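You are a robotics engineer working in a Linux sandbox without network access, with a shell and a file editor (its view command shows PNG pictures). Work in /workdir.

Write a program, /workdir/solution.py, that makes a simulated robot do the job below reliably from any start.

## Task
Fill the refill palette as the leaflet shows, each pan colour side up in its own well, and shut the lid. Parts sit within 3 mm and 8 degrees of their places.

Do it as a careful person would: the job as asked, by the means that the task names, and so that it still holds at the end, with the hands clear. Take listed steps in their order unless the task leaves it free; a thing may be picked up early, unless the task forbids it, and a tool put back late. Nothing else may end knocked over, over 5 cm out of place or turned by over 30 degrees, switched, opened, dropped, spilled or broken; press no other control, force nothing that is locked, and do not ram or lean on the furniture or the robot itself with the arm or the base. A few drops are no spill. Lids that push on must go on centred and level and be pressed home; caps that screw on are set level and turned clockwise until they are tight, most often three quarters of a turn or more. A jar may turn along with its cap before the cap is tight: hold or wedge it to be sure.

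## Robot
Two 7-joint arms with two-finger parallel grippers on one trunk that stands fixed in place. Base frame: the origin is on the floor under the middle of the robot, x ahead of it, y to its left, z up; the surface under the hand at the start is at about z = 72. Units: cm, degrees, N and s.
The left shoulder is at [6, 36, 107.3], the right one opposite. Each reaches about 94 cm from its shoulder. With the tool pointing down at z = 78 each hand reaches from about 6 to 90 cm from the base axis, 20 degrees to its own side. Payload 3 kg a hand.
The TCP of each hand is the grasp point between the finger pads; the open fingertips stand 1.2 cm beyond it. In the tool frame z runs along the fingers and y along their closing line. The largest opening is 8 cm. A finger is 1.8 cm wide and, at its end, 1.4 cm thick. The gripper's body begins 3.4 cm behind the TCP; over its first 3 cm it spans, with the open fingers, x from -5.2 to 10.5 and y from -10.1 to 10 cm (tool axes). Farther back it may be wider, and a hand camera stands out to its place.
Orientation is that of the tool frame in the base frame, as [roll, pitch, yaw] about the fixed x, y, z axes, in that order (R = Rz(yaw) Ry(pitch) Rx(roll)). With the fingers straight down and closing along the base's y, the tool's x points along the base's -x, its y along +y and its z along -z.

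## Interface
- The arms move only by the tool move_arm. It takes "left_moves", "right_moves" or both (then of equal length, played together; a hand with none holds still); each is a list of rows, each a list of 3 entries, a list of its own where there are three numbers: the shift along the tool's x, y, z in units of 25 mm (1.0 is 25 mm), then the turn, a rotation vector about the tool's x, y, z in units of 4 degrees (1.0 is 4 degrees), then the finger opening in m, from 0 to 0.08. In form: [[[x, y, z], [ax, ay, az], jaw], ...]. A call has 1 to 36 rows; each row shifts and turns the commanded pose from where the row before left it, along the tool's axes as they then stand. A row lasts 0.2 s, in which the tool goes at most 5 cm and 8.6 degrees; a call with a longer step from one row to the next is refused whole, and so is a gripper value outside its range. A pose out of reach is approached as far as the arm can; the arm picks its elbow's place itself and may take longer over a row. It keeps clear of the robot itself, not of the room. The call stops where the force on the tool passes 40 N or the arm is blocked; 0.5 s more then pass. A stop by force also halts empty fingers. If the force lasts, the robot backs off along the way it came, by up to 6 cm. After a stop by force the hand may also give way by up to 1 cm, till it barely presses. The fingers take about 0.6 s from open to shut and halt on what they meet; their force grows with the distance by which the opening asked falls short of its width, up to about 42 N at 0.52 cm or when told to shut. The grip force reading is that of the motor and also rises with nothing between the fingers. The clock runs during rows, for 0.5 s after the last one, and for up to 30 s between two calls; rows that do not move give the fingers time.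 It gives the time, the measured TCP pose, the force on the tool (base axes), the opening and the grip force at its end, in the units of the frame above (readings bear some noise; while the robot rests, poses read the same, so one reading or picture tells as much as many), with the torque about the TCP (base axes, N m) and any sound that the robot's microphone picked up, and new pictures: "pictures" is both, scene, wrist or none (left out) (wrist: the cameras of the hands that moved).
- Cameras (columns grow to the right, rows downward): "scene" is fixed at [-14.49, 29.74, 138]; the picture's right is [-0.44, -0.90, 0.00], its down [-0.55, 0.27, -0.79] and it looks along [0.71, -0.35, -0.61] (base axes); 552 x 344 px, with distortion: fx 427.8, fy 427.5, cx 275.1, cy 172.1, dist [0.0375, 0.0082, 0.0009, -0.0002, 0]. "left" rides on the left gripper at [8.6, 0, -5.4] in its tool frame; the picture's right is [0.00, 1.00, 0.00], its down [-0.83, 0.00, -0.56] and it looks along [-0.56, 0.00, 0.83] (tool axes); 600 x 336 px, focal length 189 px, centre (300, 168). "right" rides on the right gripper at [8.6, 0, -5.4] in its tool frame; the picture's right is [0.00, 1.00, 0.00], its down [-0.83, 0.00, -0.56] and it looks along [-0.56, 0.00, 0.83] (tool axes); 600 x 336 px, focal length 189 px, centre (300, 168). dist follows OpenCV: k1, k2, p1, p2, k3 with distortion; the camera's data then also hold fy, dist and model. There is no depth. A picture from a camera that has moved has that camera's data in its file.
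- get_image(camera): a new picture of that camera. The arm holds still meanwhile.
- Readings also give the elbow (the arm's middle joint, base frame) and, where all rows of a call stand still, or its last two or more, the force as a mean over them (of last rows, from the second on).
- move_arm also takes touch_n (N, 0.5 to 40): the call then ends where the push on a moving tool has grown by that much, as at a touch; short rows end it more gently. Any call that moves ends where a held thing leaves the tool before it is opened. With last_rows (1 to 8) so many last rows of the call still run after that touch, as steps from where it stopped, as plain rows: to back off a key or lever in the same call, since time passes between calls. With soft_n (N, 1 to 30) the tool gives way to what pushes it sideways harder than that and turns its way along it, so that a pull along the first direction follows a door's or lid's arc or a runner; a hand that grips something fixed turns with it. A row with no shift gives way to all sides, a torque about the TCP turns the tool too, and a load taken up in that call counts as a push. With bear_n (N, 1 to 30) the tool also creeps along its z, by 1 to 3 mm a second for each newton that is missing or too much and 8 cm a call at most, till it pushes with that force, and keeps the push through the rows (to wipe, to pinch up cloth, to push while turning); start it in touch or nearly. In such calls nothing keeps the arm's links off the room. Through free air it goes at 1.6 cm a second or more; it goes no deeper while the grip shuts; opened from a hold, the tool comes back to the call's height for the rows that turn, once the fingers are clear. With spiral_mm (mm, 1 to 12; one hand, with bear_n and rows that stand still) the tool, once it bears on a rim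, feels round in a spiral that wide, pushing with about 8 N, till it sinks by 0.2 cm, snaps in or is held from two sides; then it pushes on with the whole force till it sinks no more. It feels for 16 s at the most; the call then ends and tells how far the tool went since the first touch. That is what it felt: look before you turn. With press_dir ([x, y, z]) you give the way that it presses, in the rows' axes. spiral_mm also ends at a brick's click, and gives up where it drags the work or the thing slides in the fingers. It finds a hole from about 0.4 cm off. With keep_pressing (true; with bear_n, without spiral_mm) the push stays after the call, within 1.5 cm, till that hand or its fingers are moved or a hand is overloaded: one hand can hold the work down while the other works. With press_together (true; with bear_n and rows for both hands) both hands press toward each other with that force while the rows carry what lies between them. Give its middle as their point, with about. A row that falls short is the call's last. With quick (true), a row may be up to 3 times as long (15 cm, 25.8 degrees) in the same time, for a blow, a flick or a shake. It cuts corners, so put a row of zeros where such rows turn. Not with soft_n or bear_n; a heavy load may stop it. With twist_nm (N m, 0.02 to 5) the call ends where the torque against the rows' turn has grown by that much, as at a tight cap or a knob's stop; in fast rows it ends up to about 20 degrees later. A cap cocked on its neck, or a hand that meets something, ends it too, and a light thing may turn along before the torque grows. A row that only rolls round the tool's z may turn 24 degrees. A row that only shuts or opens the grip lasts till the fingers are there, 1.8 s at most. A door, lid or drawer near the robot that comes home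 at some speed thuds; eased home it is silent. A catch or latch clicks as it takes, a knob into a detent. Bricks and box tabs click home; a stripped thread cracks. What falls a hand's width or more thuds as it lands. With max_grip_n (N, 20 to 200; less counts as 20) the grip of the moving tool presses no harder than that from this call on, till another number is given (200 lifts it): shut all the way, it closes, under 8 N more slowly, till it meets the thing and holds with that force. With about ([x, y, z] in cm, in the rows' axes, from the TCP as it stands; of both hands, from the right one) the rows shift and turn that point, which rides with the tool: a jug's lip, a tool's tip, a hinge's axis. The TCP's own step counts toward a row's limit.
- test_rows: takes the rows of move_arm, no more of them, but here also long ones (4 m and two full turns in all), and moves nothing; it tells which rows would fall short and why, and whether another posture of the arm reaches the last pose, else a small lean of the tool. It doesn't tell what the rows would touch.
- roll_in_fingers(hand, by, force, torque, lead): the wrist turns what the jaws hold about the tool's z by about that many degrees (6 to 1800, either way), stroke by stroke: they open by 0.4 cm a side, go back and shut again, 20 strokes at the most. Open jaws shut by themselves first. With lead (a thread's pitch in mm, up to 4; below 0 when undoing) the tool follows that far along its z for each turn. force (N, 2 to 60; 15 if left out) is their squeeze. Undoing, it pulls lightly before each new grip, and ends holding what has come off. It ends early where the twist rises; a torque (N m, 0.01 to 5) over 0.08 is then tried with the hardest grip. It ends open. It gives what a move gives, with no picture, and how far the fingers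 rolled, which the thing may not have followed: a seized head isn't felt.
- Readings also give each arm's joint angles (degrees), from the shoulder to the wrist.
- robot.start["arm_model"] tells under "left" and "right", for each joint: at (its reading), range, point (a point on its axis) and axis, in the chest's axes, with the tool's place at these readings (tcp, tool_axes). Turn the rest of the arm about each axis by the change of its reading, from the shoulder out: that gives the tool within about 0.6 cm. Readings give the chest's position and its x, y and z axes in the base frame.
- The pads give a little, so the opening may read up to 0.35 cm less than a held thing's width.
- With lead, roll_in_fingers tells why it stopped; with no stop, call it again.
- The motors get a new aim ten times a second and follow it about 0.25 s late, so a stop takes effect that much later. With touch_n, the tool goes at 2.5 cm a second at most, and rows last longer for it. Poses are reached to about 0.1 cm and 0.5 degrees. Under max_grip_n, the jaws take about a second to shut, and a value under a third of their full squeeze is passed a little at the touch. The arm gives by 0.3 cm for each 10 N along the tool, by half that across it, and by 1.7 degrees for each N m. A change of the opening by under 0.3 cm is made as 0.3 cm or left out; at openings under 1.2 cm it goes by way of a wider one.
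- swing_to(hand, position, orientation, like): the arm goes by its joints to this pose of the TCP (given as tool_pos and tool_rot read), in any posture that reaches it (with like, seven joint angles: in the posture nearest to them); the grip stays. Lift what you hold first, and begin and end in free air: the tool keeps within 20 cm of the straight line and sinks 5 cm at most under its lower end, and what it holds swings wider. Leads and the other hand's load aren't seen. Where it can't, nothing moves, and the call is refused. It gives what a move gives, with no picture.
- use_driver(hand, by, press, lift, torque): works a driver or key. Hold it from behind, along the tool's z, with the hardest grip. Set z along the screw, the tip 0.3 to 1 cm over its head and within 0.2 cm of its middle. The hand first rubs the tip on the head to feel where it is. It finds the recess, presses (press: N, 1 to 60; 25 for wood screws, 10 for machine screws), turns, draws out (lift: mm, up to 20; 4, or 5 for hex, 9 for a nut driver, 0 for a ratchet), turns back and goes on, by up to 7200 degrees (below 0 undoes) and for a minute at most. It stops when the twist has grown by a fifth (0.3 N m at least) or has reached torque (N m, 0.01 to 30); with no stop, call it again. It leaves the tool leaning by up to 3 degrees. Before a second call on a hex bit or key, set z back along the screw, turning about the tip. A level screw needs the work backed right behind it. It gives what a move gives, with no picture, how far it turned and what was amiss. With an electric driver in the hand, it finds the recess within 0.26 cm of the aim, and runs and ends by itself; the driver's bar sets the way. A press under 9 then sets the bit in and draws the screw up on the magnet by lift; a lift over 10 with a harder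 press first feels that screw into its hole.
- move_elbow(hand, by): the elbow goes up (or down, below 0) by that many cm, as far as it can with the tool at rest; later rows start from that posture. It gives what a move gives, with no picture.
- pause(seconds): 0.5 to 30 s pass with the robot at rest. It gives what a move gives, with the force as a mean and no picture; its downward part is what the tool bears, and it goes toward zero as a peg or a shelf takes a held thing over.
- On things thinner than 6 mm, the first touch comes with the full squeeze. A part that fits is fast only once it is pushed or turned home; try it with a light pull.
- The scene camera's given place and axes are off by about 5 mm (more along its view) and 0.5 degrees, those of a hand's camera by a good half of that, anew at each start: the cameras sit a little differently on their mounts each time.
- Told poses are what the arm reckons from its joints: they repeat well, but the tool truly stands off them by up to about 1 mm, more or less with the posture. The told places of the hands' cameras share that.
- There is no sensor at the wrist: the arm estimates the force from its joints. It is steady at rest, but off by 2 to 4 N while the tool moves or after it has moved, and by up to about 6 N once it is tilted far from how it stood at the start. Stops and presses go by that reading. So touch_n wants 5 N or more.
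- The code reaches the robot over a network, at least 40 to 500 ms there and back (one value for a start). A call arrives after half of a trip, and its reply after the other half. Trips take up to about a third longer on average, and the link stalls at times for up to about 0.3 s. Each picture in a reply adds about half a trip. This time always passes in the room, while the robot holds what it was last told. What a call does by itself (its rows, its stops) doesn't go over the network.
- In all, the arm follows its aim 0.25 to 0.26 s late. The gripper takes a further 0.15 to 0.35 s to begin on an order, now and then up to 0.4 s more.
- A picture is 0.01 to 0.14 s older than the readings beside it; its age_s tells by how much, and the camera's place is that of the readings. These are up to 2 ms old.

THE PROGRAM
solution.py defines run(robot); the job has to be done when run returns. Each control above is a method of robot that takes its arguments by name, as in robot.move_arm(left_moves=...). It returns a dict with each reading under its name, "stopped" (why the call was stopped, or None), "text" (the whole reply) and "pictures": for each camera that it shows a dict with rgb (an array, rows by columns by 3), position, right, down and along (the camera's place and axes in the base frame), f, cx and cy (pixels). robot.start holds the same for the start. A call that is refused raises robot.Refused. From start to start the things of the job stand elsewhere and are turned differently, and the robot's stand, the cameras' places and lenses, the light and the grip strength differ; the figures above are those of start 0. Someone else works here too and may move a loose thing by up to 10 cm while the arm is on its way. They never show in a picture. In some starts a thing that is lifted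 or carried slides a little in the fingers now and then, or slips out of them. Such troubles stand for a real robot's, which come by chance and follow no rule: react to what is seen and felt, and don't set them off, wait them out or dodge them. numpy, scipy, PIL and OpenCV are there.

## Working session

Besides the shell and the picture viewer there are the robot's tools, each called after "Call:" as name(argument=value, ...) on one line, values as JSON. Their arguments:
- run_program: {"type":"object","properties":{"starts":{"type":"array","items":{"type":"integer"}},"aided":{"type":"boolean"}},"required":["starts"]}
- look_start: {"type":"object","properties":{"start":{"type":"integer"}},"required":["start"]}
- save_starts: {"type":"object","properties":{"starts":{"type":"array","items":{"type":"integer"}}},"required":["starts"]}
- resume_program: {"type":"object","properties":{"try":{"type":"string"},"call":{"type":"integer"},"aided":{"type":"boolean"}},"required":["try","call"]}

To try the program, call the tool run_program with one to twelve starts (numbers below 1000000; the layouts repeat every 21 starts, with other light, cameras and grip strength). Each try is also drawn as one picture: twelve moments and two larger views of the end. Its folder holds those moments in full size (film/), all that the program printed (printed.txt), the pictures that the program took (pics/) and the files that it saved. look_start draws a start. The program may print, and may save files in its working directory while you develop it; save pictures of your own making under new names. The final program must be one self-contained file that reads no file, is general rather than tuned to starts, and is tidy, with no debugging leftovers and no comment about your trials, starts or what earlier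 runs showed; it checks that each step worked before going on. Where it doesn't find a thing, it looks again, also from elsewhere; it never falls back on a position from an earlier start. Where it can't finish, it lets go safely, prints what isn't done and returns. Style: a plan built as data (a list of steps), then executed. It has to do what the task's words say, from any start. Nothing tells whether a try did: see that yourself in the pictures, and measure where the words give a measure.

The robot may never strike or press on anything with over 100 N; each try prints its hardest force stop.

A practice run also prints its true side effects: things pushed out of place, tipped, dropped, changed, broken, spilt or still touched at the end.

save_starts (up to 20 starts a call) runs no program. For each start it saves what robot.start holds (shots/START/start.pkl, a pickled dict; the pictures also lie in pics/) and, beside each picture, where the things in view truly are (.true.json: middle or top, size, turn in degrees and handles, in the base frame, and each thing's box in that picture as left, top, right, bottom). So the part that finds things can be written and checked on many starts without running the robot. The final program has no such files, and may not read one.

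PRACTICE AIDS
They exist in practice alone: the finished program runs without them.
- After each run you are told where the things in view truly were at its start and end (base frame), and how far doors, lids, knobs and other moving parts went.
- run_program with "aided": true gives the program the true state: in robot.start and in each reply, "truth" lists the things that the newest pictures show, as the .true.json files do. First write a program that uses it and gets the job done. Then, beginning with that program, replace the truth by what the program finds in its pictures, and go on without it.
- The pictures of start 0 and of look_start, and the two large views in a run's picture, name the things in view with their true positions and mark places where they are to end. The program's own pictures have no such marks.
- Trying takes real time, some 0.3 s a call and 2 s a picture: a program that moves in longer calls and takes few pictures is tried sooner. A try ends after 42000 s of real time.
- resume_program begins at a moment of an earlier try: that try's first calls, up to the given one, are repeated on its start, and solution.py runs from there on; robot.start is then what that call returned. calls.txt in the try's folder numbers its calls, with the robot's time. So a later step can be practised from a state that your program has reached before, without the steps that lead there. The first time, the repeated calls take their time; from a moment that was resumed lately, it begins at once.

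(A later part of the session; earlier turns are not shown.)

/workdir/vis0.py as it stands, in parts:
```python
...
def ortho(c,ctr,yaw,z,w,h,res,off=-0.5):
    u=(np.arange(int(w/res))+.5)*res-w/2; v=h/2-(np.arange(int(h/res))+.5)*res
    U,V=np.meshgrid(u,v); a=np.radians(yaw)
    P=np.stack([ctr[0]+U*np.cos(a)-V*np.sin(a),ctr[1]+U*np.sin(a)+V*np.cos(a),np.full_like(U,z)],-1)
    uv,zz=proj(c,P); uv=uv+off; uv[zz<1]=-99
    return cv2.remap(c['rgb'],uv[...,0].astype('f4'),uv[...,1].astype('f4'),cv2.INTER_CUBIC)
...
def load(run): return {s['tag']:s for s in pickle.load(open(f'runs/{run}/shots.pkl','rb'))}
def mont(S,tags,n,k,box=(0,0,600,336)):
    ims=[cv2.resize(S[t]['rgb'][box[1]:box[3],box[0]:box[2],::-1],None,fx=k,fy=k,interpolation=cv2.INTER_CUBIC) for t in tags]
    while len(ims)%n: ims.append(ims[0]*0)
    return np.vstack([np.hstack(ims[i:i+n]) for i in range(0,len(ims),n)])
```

```bash
cd /workdir && ls && cat lib0.py && cat vis0.py
```

```text
cal0.py
cal1.py
lib0.py
pics
runs
shots
solution.py
start0
v
vis0.py
import numpy as np, cv2, pickle, time
from scipy.spatial.transform import Rotation as Rot
def rpy(r): return Rot.from_euler('xyz', r, degrees=True).as_matrix()
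def torpy(R): return [float(v) for v in Rot.from_matrix(R).as_euler('xyz', degrees=True)]
def tool(yaw, tilt=0.0):
    """yaw: heading of tool x (camera side). tilt>0 raises the camera side."""
    c,s=np.cos(np.radians(yaw)),np.sin(np.radians(yaw))
    R=np.array([[c,s,0],[s,-c,0],[0,0,-1.]])
    return R@Rot.from_euler('y',tilt,degrees=True).as_matrix()
CAM=np.array([8.6,0,-5.4])
class R:
    def __init__(s,robot):
        s.r=robot; s.last=robot.start; s.jaw={'left':.08,'right':.08}; s.shots=[]
    def pose(s,h): return np.array(s.last[h+'_tool_pos']),rpy(s.last[h+'_tool_rot'])
    def rows(s,h,way,jaw,step=4.0,turn=8.0):
        p,Rr=s.pose(h); out=[]
        for q,Q in way:
            q=np.array(q,float)
            rv=Rot.from_matrix(Rr.T@Q).as_rotvec(degrees=True)
            n=max(1,int(np.ceil(max(np.linalg.norm(q-p)/step,np.linalg.norm(rv)/turn))))
            d=(q-p)/n
            for i in range(n):
                out.append([list(map(float,Rr.T@d/2.5)),list(map(float,rv/n/4)),jaw])
                Rr=Rr@Rot.from_rotvec(rv/n,degrees=True).as_matrix()
            p=q
        return out
    def go(s,h,way,jaw=None,step=4.0,turn=8.0,**kw):
        if jaw is not None: s.jaw[h]=jaw
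        rows=s.rows(h,way,s.jaw[h],step,turn)
        for i in range(0,len(rows),36):
            s.last=s.r.move_arm(**{h+'_moves':rows[i:i+36]},**kw)
            if s.last['stopped']: break
        p,Rr=s.pose(h)
        print(h,'t',s.last['time_s'],'at',p,'err',np.round(p-way[-1][0],2),np.round(Rot.from_matrix(Rr.T@way[-1][1]).as_rotvec(degrees=True),2),s.last['stopped'],s.last[h+'_joint angles'],'F',s.last[h+'_wrist_force'],'w',s.last[h+'_width'],s.last[h+'_grasp_force'])
        return s.last
    def snap(s,c,tag=''):
        r=s.r.get_image(camera=c); pic=dict(r['pictures'][c]); pic['tag']=tag; pic['cam']=c
        pic['reading']={k:v for k,v in s.last.items() if k!='pictures'}; pic['truth']=r.get('truth')
        s.shots.append(pic); return r
    def save(s): pickle.dump(s.shots,open('shots.pkl','wb'))
import numpy as np, cv2, pickle
def proj(c,P):
    P=np.asarray(P,float); d=P-c['position']; z=d@c['along']; x=d@c['right']/z; y=d@c['down']/z
    if 'dist' in c:
        k1,k2,p1,p2,k3=c['dist']; r2=x*x+y*y; g=1+k1*r2+k2*r2*r2+k3*r2**3
        x,y=x*g+2*p1*x*y+p2*(r2+2*x*x), y*g+p1*(r2+2*y*y)+2*p2*x*y
    return np.stack([c['cx']+c['f']*x,c['cy']+c.get('fy',c['f'])*y],-1),z
def ortho(c,ctr,yaw,z,w,h,res,off=-0.5):
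    u=(np.arange(int(w/res))+.5)*res-w/2; v=h/2-(np.arange(int(h/res))+.5)*res
    U,V=np.meshgrid(u,v); a=np.radians(yaw)
    P=np.stack([ctr[0]+U*np.cos(a)-V*np.sin(a),ctr[1]+U*np.sin(a)+V*np.cos(a),np.full_like(U,z)],-1)
    uv,zz=proj(c,P); uv=uv+off; uv[zz<1]=-99
    return cv2.remap(c['rgb'],uv[...,0].astype('f4'),uv[...,1].astype('f4'),cv2.INTER_CUBIC)
def ray(c,u,v):
    d=c['along']+c['right']*(u-c['cx'])/c['f']+c['down']*(v-c['cy'])/c['f']; return d/np.linalg.norm(d)
def tri(obs):
    A=np.zeros((3,3));b=np.zeros(3)
    for c,u,v in obs:
        d=ray(c,u,v);M=np.eye(3)-np.outer(d,d);A+=M;b+=M@c['position']
    X=np.linalg.solve(A,b); return X,[np.round(proj(c,X)[0]-(u,v),1) for c,u,v in obs]
def load(run): return {s['tag']:s for s in pickle.load(open(f'runs/{run}/shots.pkl','rb'))}
def mont(S,tags,n,k,box=(0,0,600,336)):
    ims=[cv2.resize(S[t]['rgb'][box[1]:box[3],box[0]:box[2],::-1],None,fx=k,fy=k,interpolation=cv2.INTER_CUBIC) for t in tags]
    while len(ims)%n: ims.append(ims[0]*0)
    return np.vstack([np.hstack(ims[i:i+n]) for i in range(0,len(ims),n)])
```

```bash
cd /workdir && cat solution.py && cat cal0.py && cat cal1.py && ls runs v && nproc && free -g
```

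```text
import numpy as np, cv2, pickle, time
from scipy.spatial.transform import Rotation as Rot
def rpy(r): return Rot.from_euler('xyz', r, degrees=True).as_matrix()
def torpy(R): return [float(v) for v in Rot.from_matrix(R).as_euler('xyz', degrees=True)]
def tool(yaw, tilt=0.0):
    """yaw: heading of tool x (camera side). tilt>0 raises the camera side."""
    c,s=np.cos(np.radians(yaw)),np.sin(np.radians(yaw))
    R=np.array([[c,s,0],[s,-c,0],[0,0,-1.]])
    return R@Rot.from_euler('y',tilt,degrees=True).as_matrix()
CAM=np.array([8.6,0,-5.4])
class R:
    def __init__(s,robot):
        s.r=robot; s.last=robot.start; s.jaw={'left':.08,'right':.08}; s.shots=[]
    def pose(s,h): return np.array(s.last[h+'_tool_pos']),rpy(s.last[h+'_tool_rot'])
    def rows(s,h,way,jaw,step=4.0,turn=8.0):
        p,Rr=s.pose(h); out=[]
        for q,Q in way:
            q=np.array(q,float)
            rv=Rot.from_matrix(Rr.T@Q).as_rotvec(degrees=True)
            n=max(1,int(np.ceil(max(np.linalg.norm(q-p)/step,np.linalg.norm(rv)/turn))))
            d=(q-p)/n
            for i in range(n):
                out.append([list(map(float,Rr.T@d/2.5)),list(map(float,rv/n/4)),jaw])
                Rr=Rr@Rot.from_rotvec(rv/n,degrees=True).as_matrix()
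            p=q
        return out
    def go(s,h,way,jaw=None,step=4.0,turn=8.0,**kw):
        if jaw is not None: s.jaw[h]=jaw
        rows=s.rows(h,way,s.jaw[h],step,turn)
        for i in range(0,len(rows),36):
            s.last=s.r.move_arm(**{h+'_moves':rows[i:i+36]},**kw)
            if s.last['stopped']: break
        p,Rr=s.pose(h)
        pass
        return s.last
    def snap(s,c,tag=''):
        r=s.r.get_image(camera=c); pic=dict(r['pictures'][c]); pic['tag']=tag; pic['cam']=c
        pic['reading']={k:v for k,v in s.last.items() if k!='pictures'}; pic['truth']=r.get('truth')
        s.shots.append(pic); return r
    def save(s): pickle.dump(s.shots,open('shots.pkl','wb'))
def run(robot):
    r=R(robot)
    T={t['name'].split()[0]:t for t in robot.start['truth']}
    def look(h,cam,yaw,tilt,tag):
        Q=tool(yaw,tilt); r.go(h,[(np.array(cam)-Q@CAM,Q)]); return r.snap(h,tag)
    p=r.pose('left')[0]; r.go('left',[([p[0],p[1],110],tool(180)),([40,36,112],tool(180))])
    p=r.pose('right')[0]; r.go('right',[([p[0],p[1],112],tool(180)),([38,-33,112],tool(180))])
    for i,(x,y,t) in enumerate([(32,20,20),(50,24,20),(66,24,12),(63,-2,12),(48,0,20),(32,0,20)]):
        look('left',[x,y,108],180,t,'s%d'%i)
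    P=T['refill']; c=np.array(P['centre']); c[2]=0
    def at(h,yaw,tilt,z,tag):
        Q=tool(yaw,tilt); d=np.array([np.cos(np.radians(yaw)),np.sin(np.radians(yaw)),0])
        look(h,c+d*3+[0,0,z],yaw,tilt,tag)
    at('left',135,20,101,'l0'); at('left',225,10,100,'l1'); at('left',90,10,100,'l2')
    r.go('left',[([48,15,105],tool(150)),([38,38,112],tool(180))])
    r.go('right',[([50,-15,108],tool(180))])
    at('right',180,20,101,'r0'); at('right',225,10,100,'r1'); at('right',120,10,100,'r2')
    r.save()
from vis0 import *
from scipy.optimize import least_squares
from scipy.spatial.transform import Rotation as Rot
from scipy.ndimage import map_coordinates
S={s['tag']:s for s in pickle.load(open('runs/003_start1/shots.pkl','rb'))}
def fix(c,m):
    Rc=np.array([c['right'],c['down'],c['along']]).T
    U,_,Vt=np.linalg.svd(Rc); Rc=U@Vt
    R2=Rc@Rot.from_rotvec(m[3:6]).as_matrix(); d=dict(c); d['position']=c['position']+Rc@m[:3]
    d['right'],d['down'],d['along']=R2.T
    if len(m)>6: d['f']=c['f']*(1+m[6])
    return d
def chips(g):
    px,y1,y2,pr,y3=g
    return np.array([[(i-2.5)*px,y1] for i in range(6)]+[[(i-2.5)*px,y2] for i in range(6)]+[[(i-1.5)*pr,y3] for i in range(4)])
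def world(p,xy,z):
    a=np.radians(p[2]); return np.c_[p[0]+xy[:,0]*np.cos(a)-xy[:,1]*np.sin(a),p[1]+xy[:,0]*np.sin(a)+xy[:,1]*np.cos(a),np.full(len(xy),z)]
def centroid(c,P,half,pal):
    # colour-weighted centroid on the rectified floor
    res=.03; o=ortho(c,P[:2],pal[2],P[2],2*half+.9,2*half+.9,res).astype('f4'); n=o.shape[0]; k=int(half*.4/res)
    col=o[n//2-k:n//2+k,n//2-k:n//2+k].reshape(-1,3); 
    if col.std(0).max()>12: return None
    col=np.median(col,0); ring=np.r_[o[4],o[-5],o[:,4],o[:,-5]]; bg=np.median(ring,0)
    if np.linalg.norm(col-bg)<35: return None
    al=((o-bg)@(col-bg))/np.sum((col-bg)**2); m=(al>.5).astype('u1')
    nl,lab,st,ce=cv2.connectedComponentsWithStats(m); l=lab[n//2,n//2]
    if l==0 or abs(st[l,4]*res*res/(4*half*half)-1)>.25: return None
    d=(ce[l]+.5)*res-(half+.45); 
    Q=world([P[0],P[1],pal[2]],np.array([[d[0],-d[1]]]),P[2])[0]
    return proj(c,Q)[0],np.sqrt(st[l,4])*res
g=np.array([4,5.0,1.0,5.65,-3.0]); pal=np.array([54.0,.75,176.7,72.65]); m=np.zeros(6)
for it in range(4):
    obs=[];sz=[]
    for t,c in S.items():
        cf=fix(c,m)
        for i,P in enumerate(world(pal,chips(g),pal[3])):
            r=centroid(cf,P,.53 if i<12 else .73,pal)
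            if r is not None: obs.append((t,i,r[0])); sz.append((i<12,r[1]))
    def f(x):
        W=world(x[:4],chips([4.0,x[4],1.0,x[5],x[6]]),x[3]); C={t:fix(c,x[7:]) for t,c in S.items()}
        return np.concatenate([proj(C[t],W[i])[0]-uv for t,i,uv in obs])
    r=least_squares(f,np.r_[pal,g[1],g[3],g[4],m],loss='soft_l1',f_scale=.3); x=r.x
    pal=x[:4]; g=np.array([4,x[4],1,x[5],x[6]]); m=x[7:]
    print(len(obs),np.round(x,4),np.sqrt(np.mean(r.fun**2)),np.median([s for a,s in sz if a]),np.median([s for a,s in sz if not a]))
e=r.fun.reshape(-1,2)
for t in S:
    k=[j for j,o in enumerate(obs) if o[0]==t]
    if k: print(t,len(k),np.round(e[k].mean(0),2),np.round(e[k].std(0),2))
print(np.degrees(m[3:6]))
pickle.dump(({t:fix(c,m) for t,c in S.items()},pal),open('v/cal1.pkl','wb'))
for t,c in S.items():
    rd=c['reading']; Rt=Rot.from_euler('xyz',rd['left_tool_rot'],degrees=True).as_matrix()
    print(t,np.round(Rt.T@(c['position']-rd['left_tool_pos']),3),np.round(Rt.T@c['along'],4),np.round(Rt.T@c['right'],4))
print('----')
obs=[o for o in obs if o[0]!='j']
def fix2(c,m,e):
    d=fix(c,m); d['f']=c['f']*(1+e[0]); d['dist']=[e[1],e[2],0,0,0]; d['cx']=c['cx']+e[3]; d['cy']=c['cy']+e[4]; return d
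for mask in ([0,0,0,0,0,1],[1,0,0,0,0,0],[1,0,0,0,0,1],[1,1,0,0,0,1],[1,1,1,1,1,1]):
    mask=np.array(mask)
    def f(x):
        e=x[13:]*mask
        W=world(x[:4],chips([4.0+e[5],x[4],1.0,x[5],x[6]]),x[3]); C={t:fix2(c,x[7:13],e) for t,c in S.items()}
        return np.concatenate([proj(C[t],W[i])[0]-uv for t,i,uv in obs]+[x[13:]*1e-3])
    r=least_squares(f,np.r_[x[:13],np.zeros(6)],loss='soft_l1',f_scale=.3,x_scale='jac')
    np.set_printoptions(suppress=True,linewidth=200)
    print(mask,np.round(r.x,4),np.sqrt(np.mean(r.fun**2)))
    e=r.fun[:-6].reshape(-1,2)
for t in S:
    k=[j for j,o in enumerate(obs) if o[0]==t]
    if k: print(t,len(k),np.round(e[k].mean(0),2),np.round(e[k].std(0),2))
exec(open('cal0.py').read().split("g=np.array([4,5.0")[0])
np.set_printoptions(suppress=True,linewidth=200)
S.pop('j')
g=np.array([4.1,5.0,1.0,5.8,-3.2]); pal=np.array([53.92,.525,176.58,72.62]); m=np.array([.083,-.05,-.469,.0029,.0054,.0003])
C={t:fix(c,m) for t,c in S.items()}
for it in range(2):
    obs=[];sz=[]
    for t,cf in C.items():
        for i,P in enumerate(world(pal,chips(g),pal[3])):
            r=centroid(cf,P,.53 if i<12 else .73,pal)
            if r is not None: obs.append((t,i,r[0])); sz.append((i<12,r[1]))
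    T=list(S)
    def cams(x): 
        out={}
        for k,t in enumerate(T):
            out[t]=fix(S[t],x[8:14]); out[t]['position']=out[t]['position']+x[14+3*k:17+3*k]
        return out
    def f(x):
        W=world(x[:4],chips([x[7],x[4],1.0,x[5],x[6]]),x[3]); C=cams(x)
        return np.concatenate([proj(C[t],W[i])[0]-uv for t,i,uv in obs]+[x[14:]/.03*.1])
    r=least_squares(f,np.r_[pal,g[1],g[3],g[4],g[0],m,np.zeros(3*len(T))],loss='soft_l1',f_scale=.3,x_scale='jac'); x=r.x
    pal=x[:4]; g=np.array([x[7],x[4],1,x[5],x[6]]); m=x[8:14]; C=cams(x)
    print(len(obs),np.round(x[:14],4),np.sqrt(np.mean(r.fun**2)),np.median([s for a,s in sz if a]),np.median([s for a,s in sz if not a]))
print(np.round(x[14:].reshape(-1,3),3))
pickle.dump((C,pal),open('v/cal1.pkl','wb'))
ims=[]
for t in 'de':
    o=ortho(C[t],pal[:2],pal[2],73.15,28,18,.02).copy()
    def px(x,y): return (int(round(((x+14)/.02-.5)*16)),int(round(((9-y)/.02-.5)*16)))
    for i,(x,y) in enumerate(chips(g)):
        if i<12: cv2.rectangle(o,px(x-1.4,y-1.4),px(x+1.4,y+1.4),(0,0,255),1,cv2.LINE_AA,4)
        else: cv2.circle(o,px(x,y),int(1.9/.02*16),(0,0,255),1,cv2.LINE_AA,4)
    cv2.rectangle(o,px(-12.8,-7.6),px(12.8,7.6),(0,0,255),1,cv2.LINE_AA,4)
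    for s in (-1,1): cv2.rectangle(o,px(s*5.8-4.4,-6.2-.6),px(s*5.8+4.4,-6.2+.6),(0,0,255),1,cv2.LINE_AA,4)
    cv2.imwrite(f'v/o{t}.png',o[:,:,::-1])
runs:
002_start5
003_start1
004_start1
005_start1
006_start0
006_start10
006_start2
006_start3
006_start4
006_start5
006_start6
006_start7
006_start8
006_start9
007_start1
007_start11
007_start12
007_start13
007_start14
007_start15
007_start16
007_start17
007_start18
007_start19

v:
a.png
b.png
cal1.pkl
e_a.png
e_b.png
e_c.png
e_d.png
e_e.png
e_f.png
e_g.png
e_h.png
e_i.png
e_j.png
e_k.png
e_l.png
e_m.png
m0.png
m18.png
m9.png
o.png
od.png
oe.png
s0_left.png
s0_right.png
s0_scene.png
s10_left.png
s10_right.png
s10_scene.png
s11_left.png
s11_right.png
s11_scene.png
s12_left.png
s12_right.png
s12_scene.png
s13_left.png
s13_right.png
s13_scene.png
s14_left.png
s14_right.png
s14_scene.png
s15_left.png
s15_right.png
s15_scene.png
s16_left.png
s16_right.png
s16_scene.png
s17_left.png
s17_right.png
s17_scene.png
s18_left.png
s18_right.png
s18_scene.png
s19_left.png
s19_right.png
s19_scene.png
s1_left.png
s1_right.png
s1_scene.png
s2_left.png
s2_right.png
s2_scene.png
s3_left.png
s3_right.png
s3_scene.png
s4_left.png
s4_right.png
s4_scene.png
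s5_left.png
s5_right.png
s5_scene.png
s6_left.png
s6_right.png
s6_scene.png
s7_left.png
s7_right.png
s7_scene.png
s8_left.png
s8_right.png
s8_scene.png
s9_left.png
s9_right.png
s9_scene.png
2
               total        used        free      shared  buff/cache   available
Mem:               3           0           2           0           0           3
Swap:              0           0           0
```

```bash
cd /workdir && cat > t1.py <<'E'
from vis0 import *
import sys
S=load('006_start0')
cv2.imwrite('v/a.png',mont(S,['s0','s1','s2','s3','s4','s5','l0','l1'],2,1.3))
E
python t1.py; cat shots/0/pics/*scene*.true.json | head -c 2500; ls start0/pics
```

```text
{"time_s": 0.0, "things": [{"name": "refill palette", "centre": [53.1, -4.4, 72.6], "size": [25.6, 15.2, 1.2], "yaw": 106.0, "tilt": 0, "foot_top_z": [72.0, 73.1], "box": [214, 163, 339, 246]}, {"name": "white eyeshadow pan", "centre": [70.2, 9.7, 72.5], "size": [2.6, 2.6, 1.0], "yaw": -114.0, "tilt": 0, "foot_top_z": [72.0, 73.0], "box": [191, 171, 203, 181]}, {"name": "yellow eyeshadow pan", "centre": [76.2, 5.7, 72.5], "size": [2.6, 2.6, 1.0], "yaw": 52.0, "tilt": 0, "foot_top_z": [72.0, 73.0], "box": [199, 155, 211, 164]}, {"name": "orange eyeshadow pan", "centre": [35.0, -13.9, 72.5], "size": [2.6, 2.6, 1.0], "yaw": -32.0, "tilt": 0, "foot_top_z": [72.0, 73.0], "box": [351, 233, 364, 245]}, {"name": "red eyeshadow pan", "centre": [87.4, 14.1, 72.5], "size": [2.6, 2.6, 1.0], "yaw": -72.0, "tilt": 0, "foot_top_z": [72.0, 73.0], "box": [156, 140, 170, 151]}, {"name": "pink eyeshadow pan", "centre": [80.2, -7.6, 72.5], "size": [2.6, 2.6, 1.0], "yaw": 74.0, "tilt": 0, "foot_top_z": [72.0, 73.0], "box": [241, 136, 251, 144]}, {"name": "brown eyeshadow pan", "centre": [72.0, 19.9, 72.5], "size": [2.6, 2.6, 1.0], "yaw":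 0.0, "tilt": 0, "foot_top_z": [72.0, 73.0], "box": [148, 178, 162, 189]}, {"name": "green eyeshadow pan", "centre": [59.9, 21.4, 72.5], "size": [2.6, 2.6, 1.0], "yaw": -103.0, "tilt": 0, "foot_top_z": [72.0, 73.0], "box": [154, 210, 167, 222]}, {"name": "teal eyeshadow pan", "centre": [82.2, -0.4, 72.5], "size": [2.6, 2.6, 1.0], "yaw": -112.0, "tilt": 0, "foot_top_z": [72.0, 73.0], "box": [215, 138, 224, 147]}, {"name": "blue eyeshadow pan", "centre": [79.9, 11.5, 72.5], "size": [2.6, 2.6, 1.0], "yaw": -17.0, "tilt": 0, "foot_top_z": [72.0, 73.0], "box": [175, 153, 185, 162]}, {"name": "purple eyeshadow pan", "centre": [61.9, 14.4, 72.5], "size": [2.6, 2.6, 1.0], "yaw": -33.0, "tilt": 0, "foot_top_z": [72.0, 73.0], "box": [182, 196, 196, 207]}, {"name": "grey eyeshadow pan", "centre": [72.9, -16.4, 72.5], "size": [2.6, 2.6, 1.0], "yaw": 96.0, "tilt": 0, "foot_top_z": [72.0, 73.0], "box": [280, 140, 293, 150]}, {"name": "black eyeshadow pan", "centre": [73.3, -10.6, 72.5], "size": [2.6, 2.6, 1.0], "yaw": 125.0, "tilt": 0, "foot_top_z": [72.0, 73.0], "box": [260, 145, 273, 155]}, {"name": "highlighter pan", "centre": [28.4, -4.3, 72.5], "size": [3.6, 3.6, 1.0], "yaw": 154.0, "tilt": 0, "foot_top_z": [72.0, 73.0], "box": [326, 269, 346, 287]}, {"name": "rose blush pan", "centre": [29.4, -17.5, 72.5], "size": [3.6, 3.6, 1.0], "yaw": 98.0, "tilt": 000_left.json
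000_left.png
000_right.json
000_right.png
000_scene.json
000_scene.png
```

View /workdir/v/a.png

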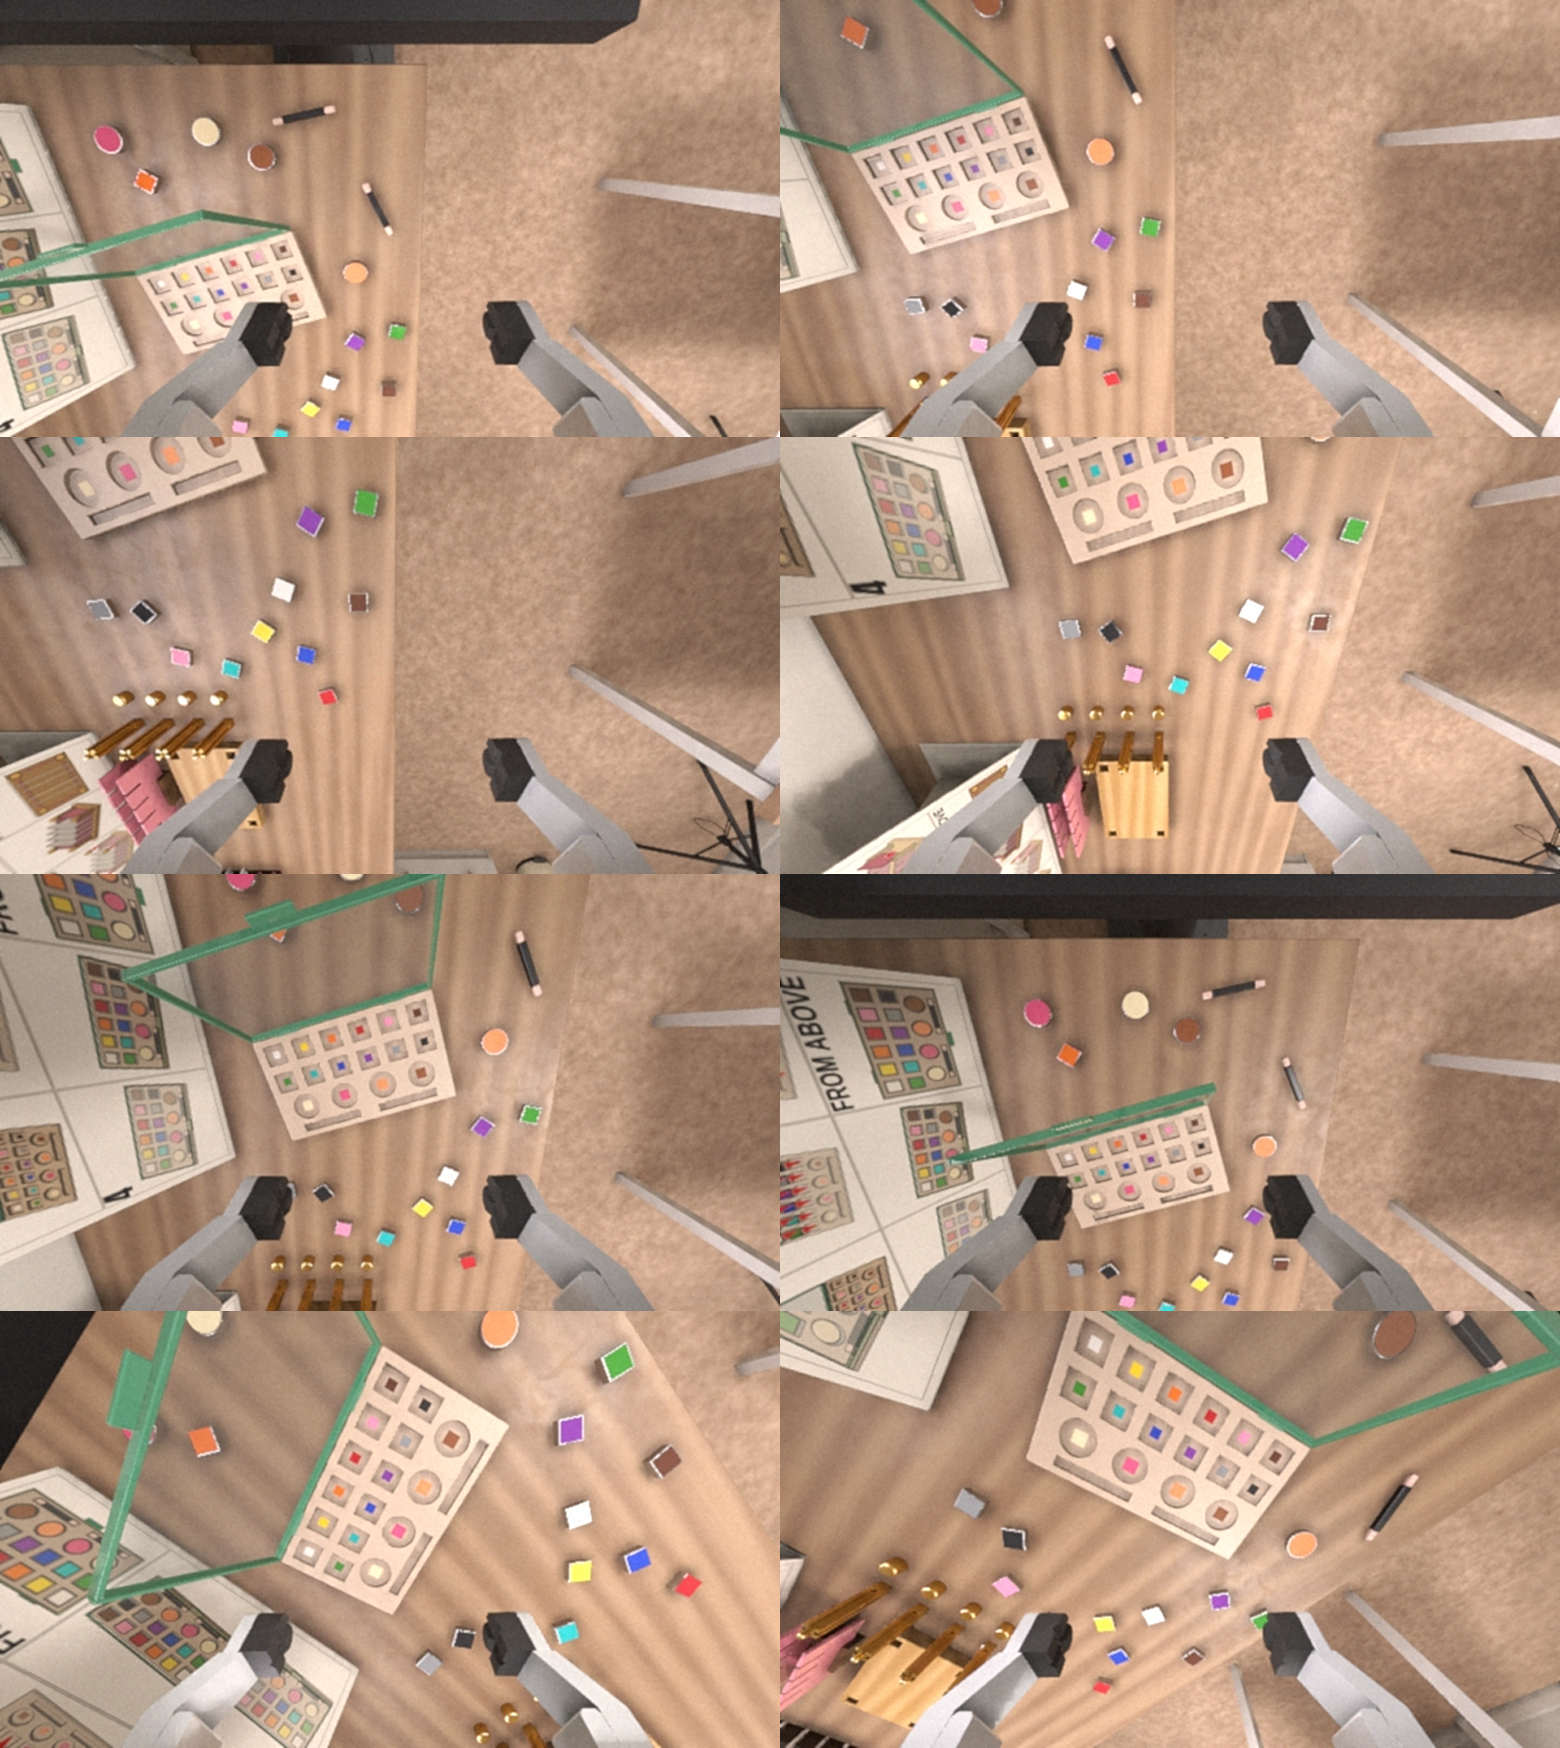

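```bash
cd /workdir && cat >> vis0.py <<'E'
def survey(k):
    import os
    for r in ('006','007'):
        if os.path.exists(f'runs/{r}_start{k}/shots.pkl'): return load(f'{r}_start{k}')
E
cat > t1.py <<'E'
from vis0 import *
import sys
def mos(S,res=.2):
    out=[]
    for t in ['s0','s1','s2','s3','s4','s5']:
        c=dict(S[t]); rgb=c['rgb'].copy().astype('f4')
        m=np.ones((336,600),'f4'); m[225:,90:230]=0; m[225:,365:510]=0; m[318:]=0
        c['rgb']=np.dstack([rgb,m])
        o=ortho(c,(60,0),-90,72.8,110,90,res); o[o[...,3]<.99]=np.nan; out.append(o[...,:3])
    return np.nan_to_num(np.nanmedian(out,0)).clip(0,255).astype('u1')
import warnings; warnings.simplefilter('ignore')
for a in (0,1):
  ims=[]
  for k in range(a*10,a*10+10):
    o=mos(survey(k))[:,:,::-1].copy(); cv2.putText(o,str(k),(5,25),0,1,(0,255,255),2); ims.append(o)
  ims+= [ims[0]*0]*2
  cv2.imwrite(f'v/m{a}.png',np.vstack([np.hstack(ims[i:i+3]) for i in range(0,12,3)]))
E
python t1.py
```

```text
(no output)
```

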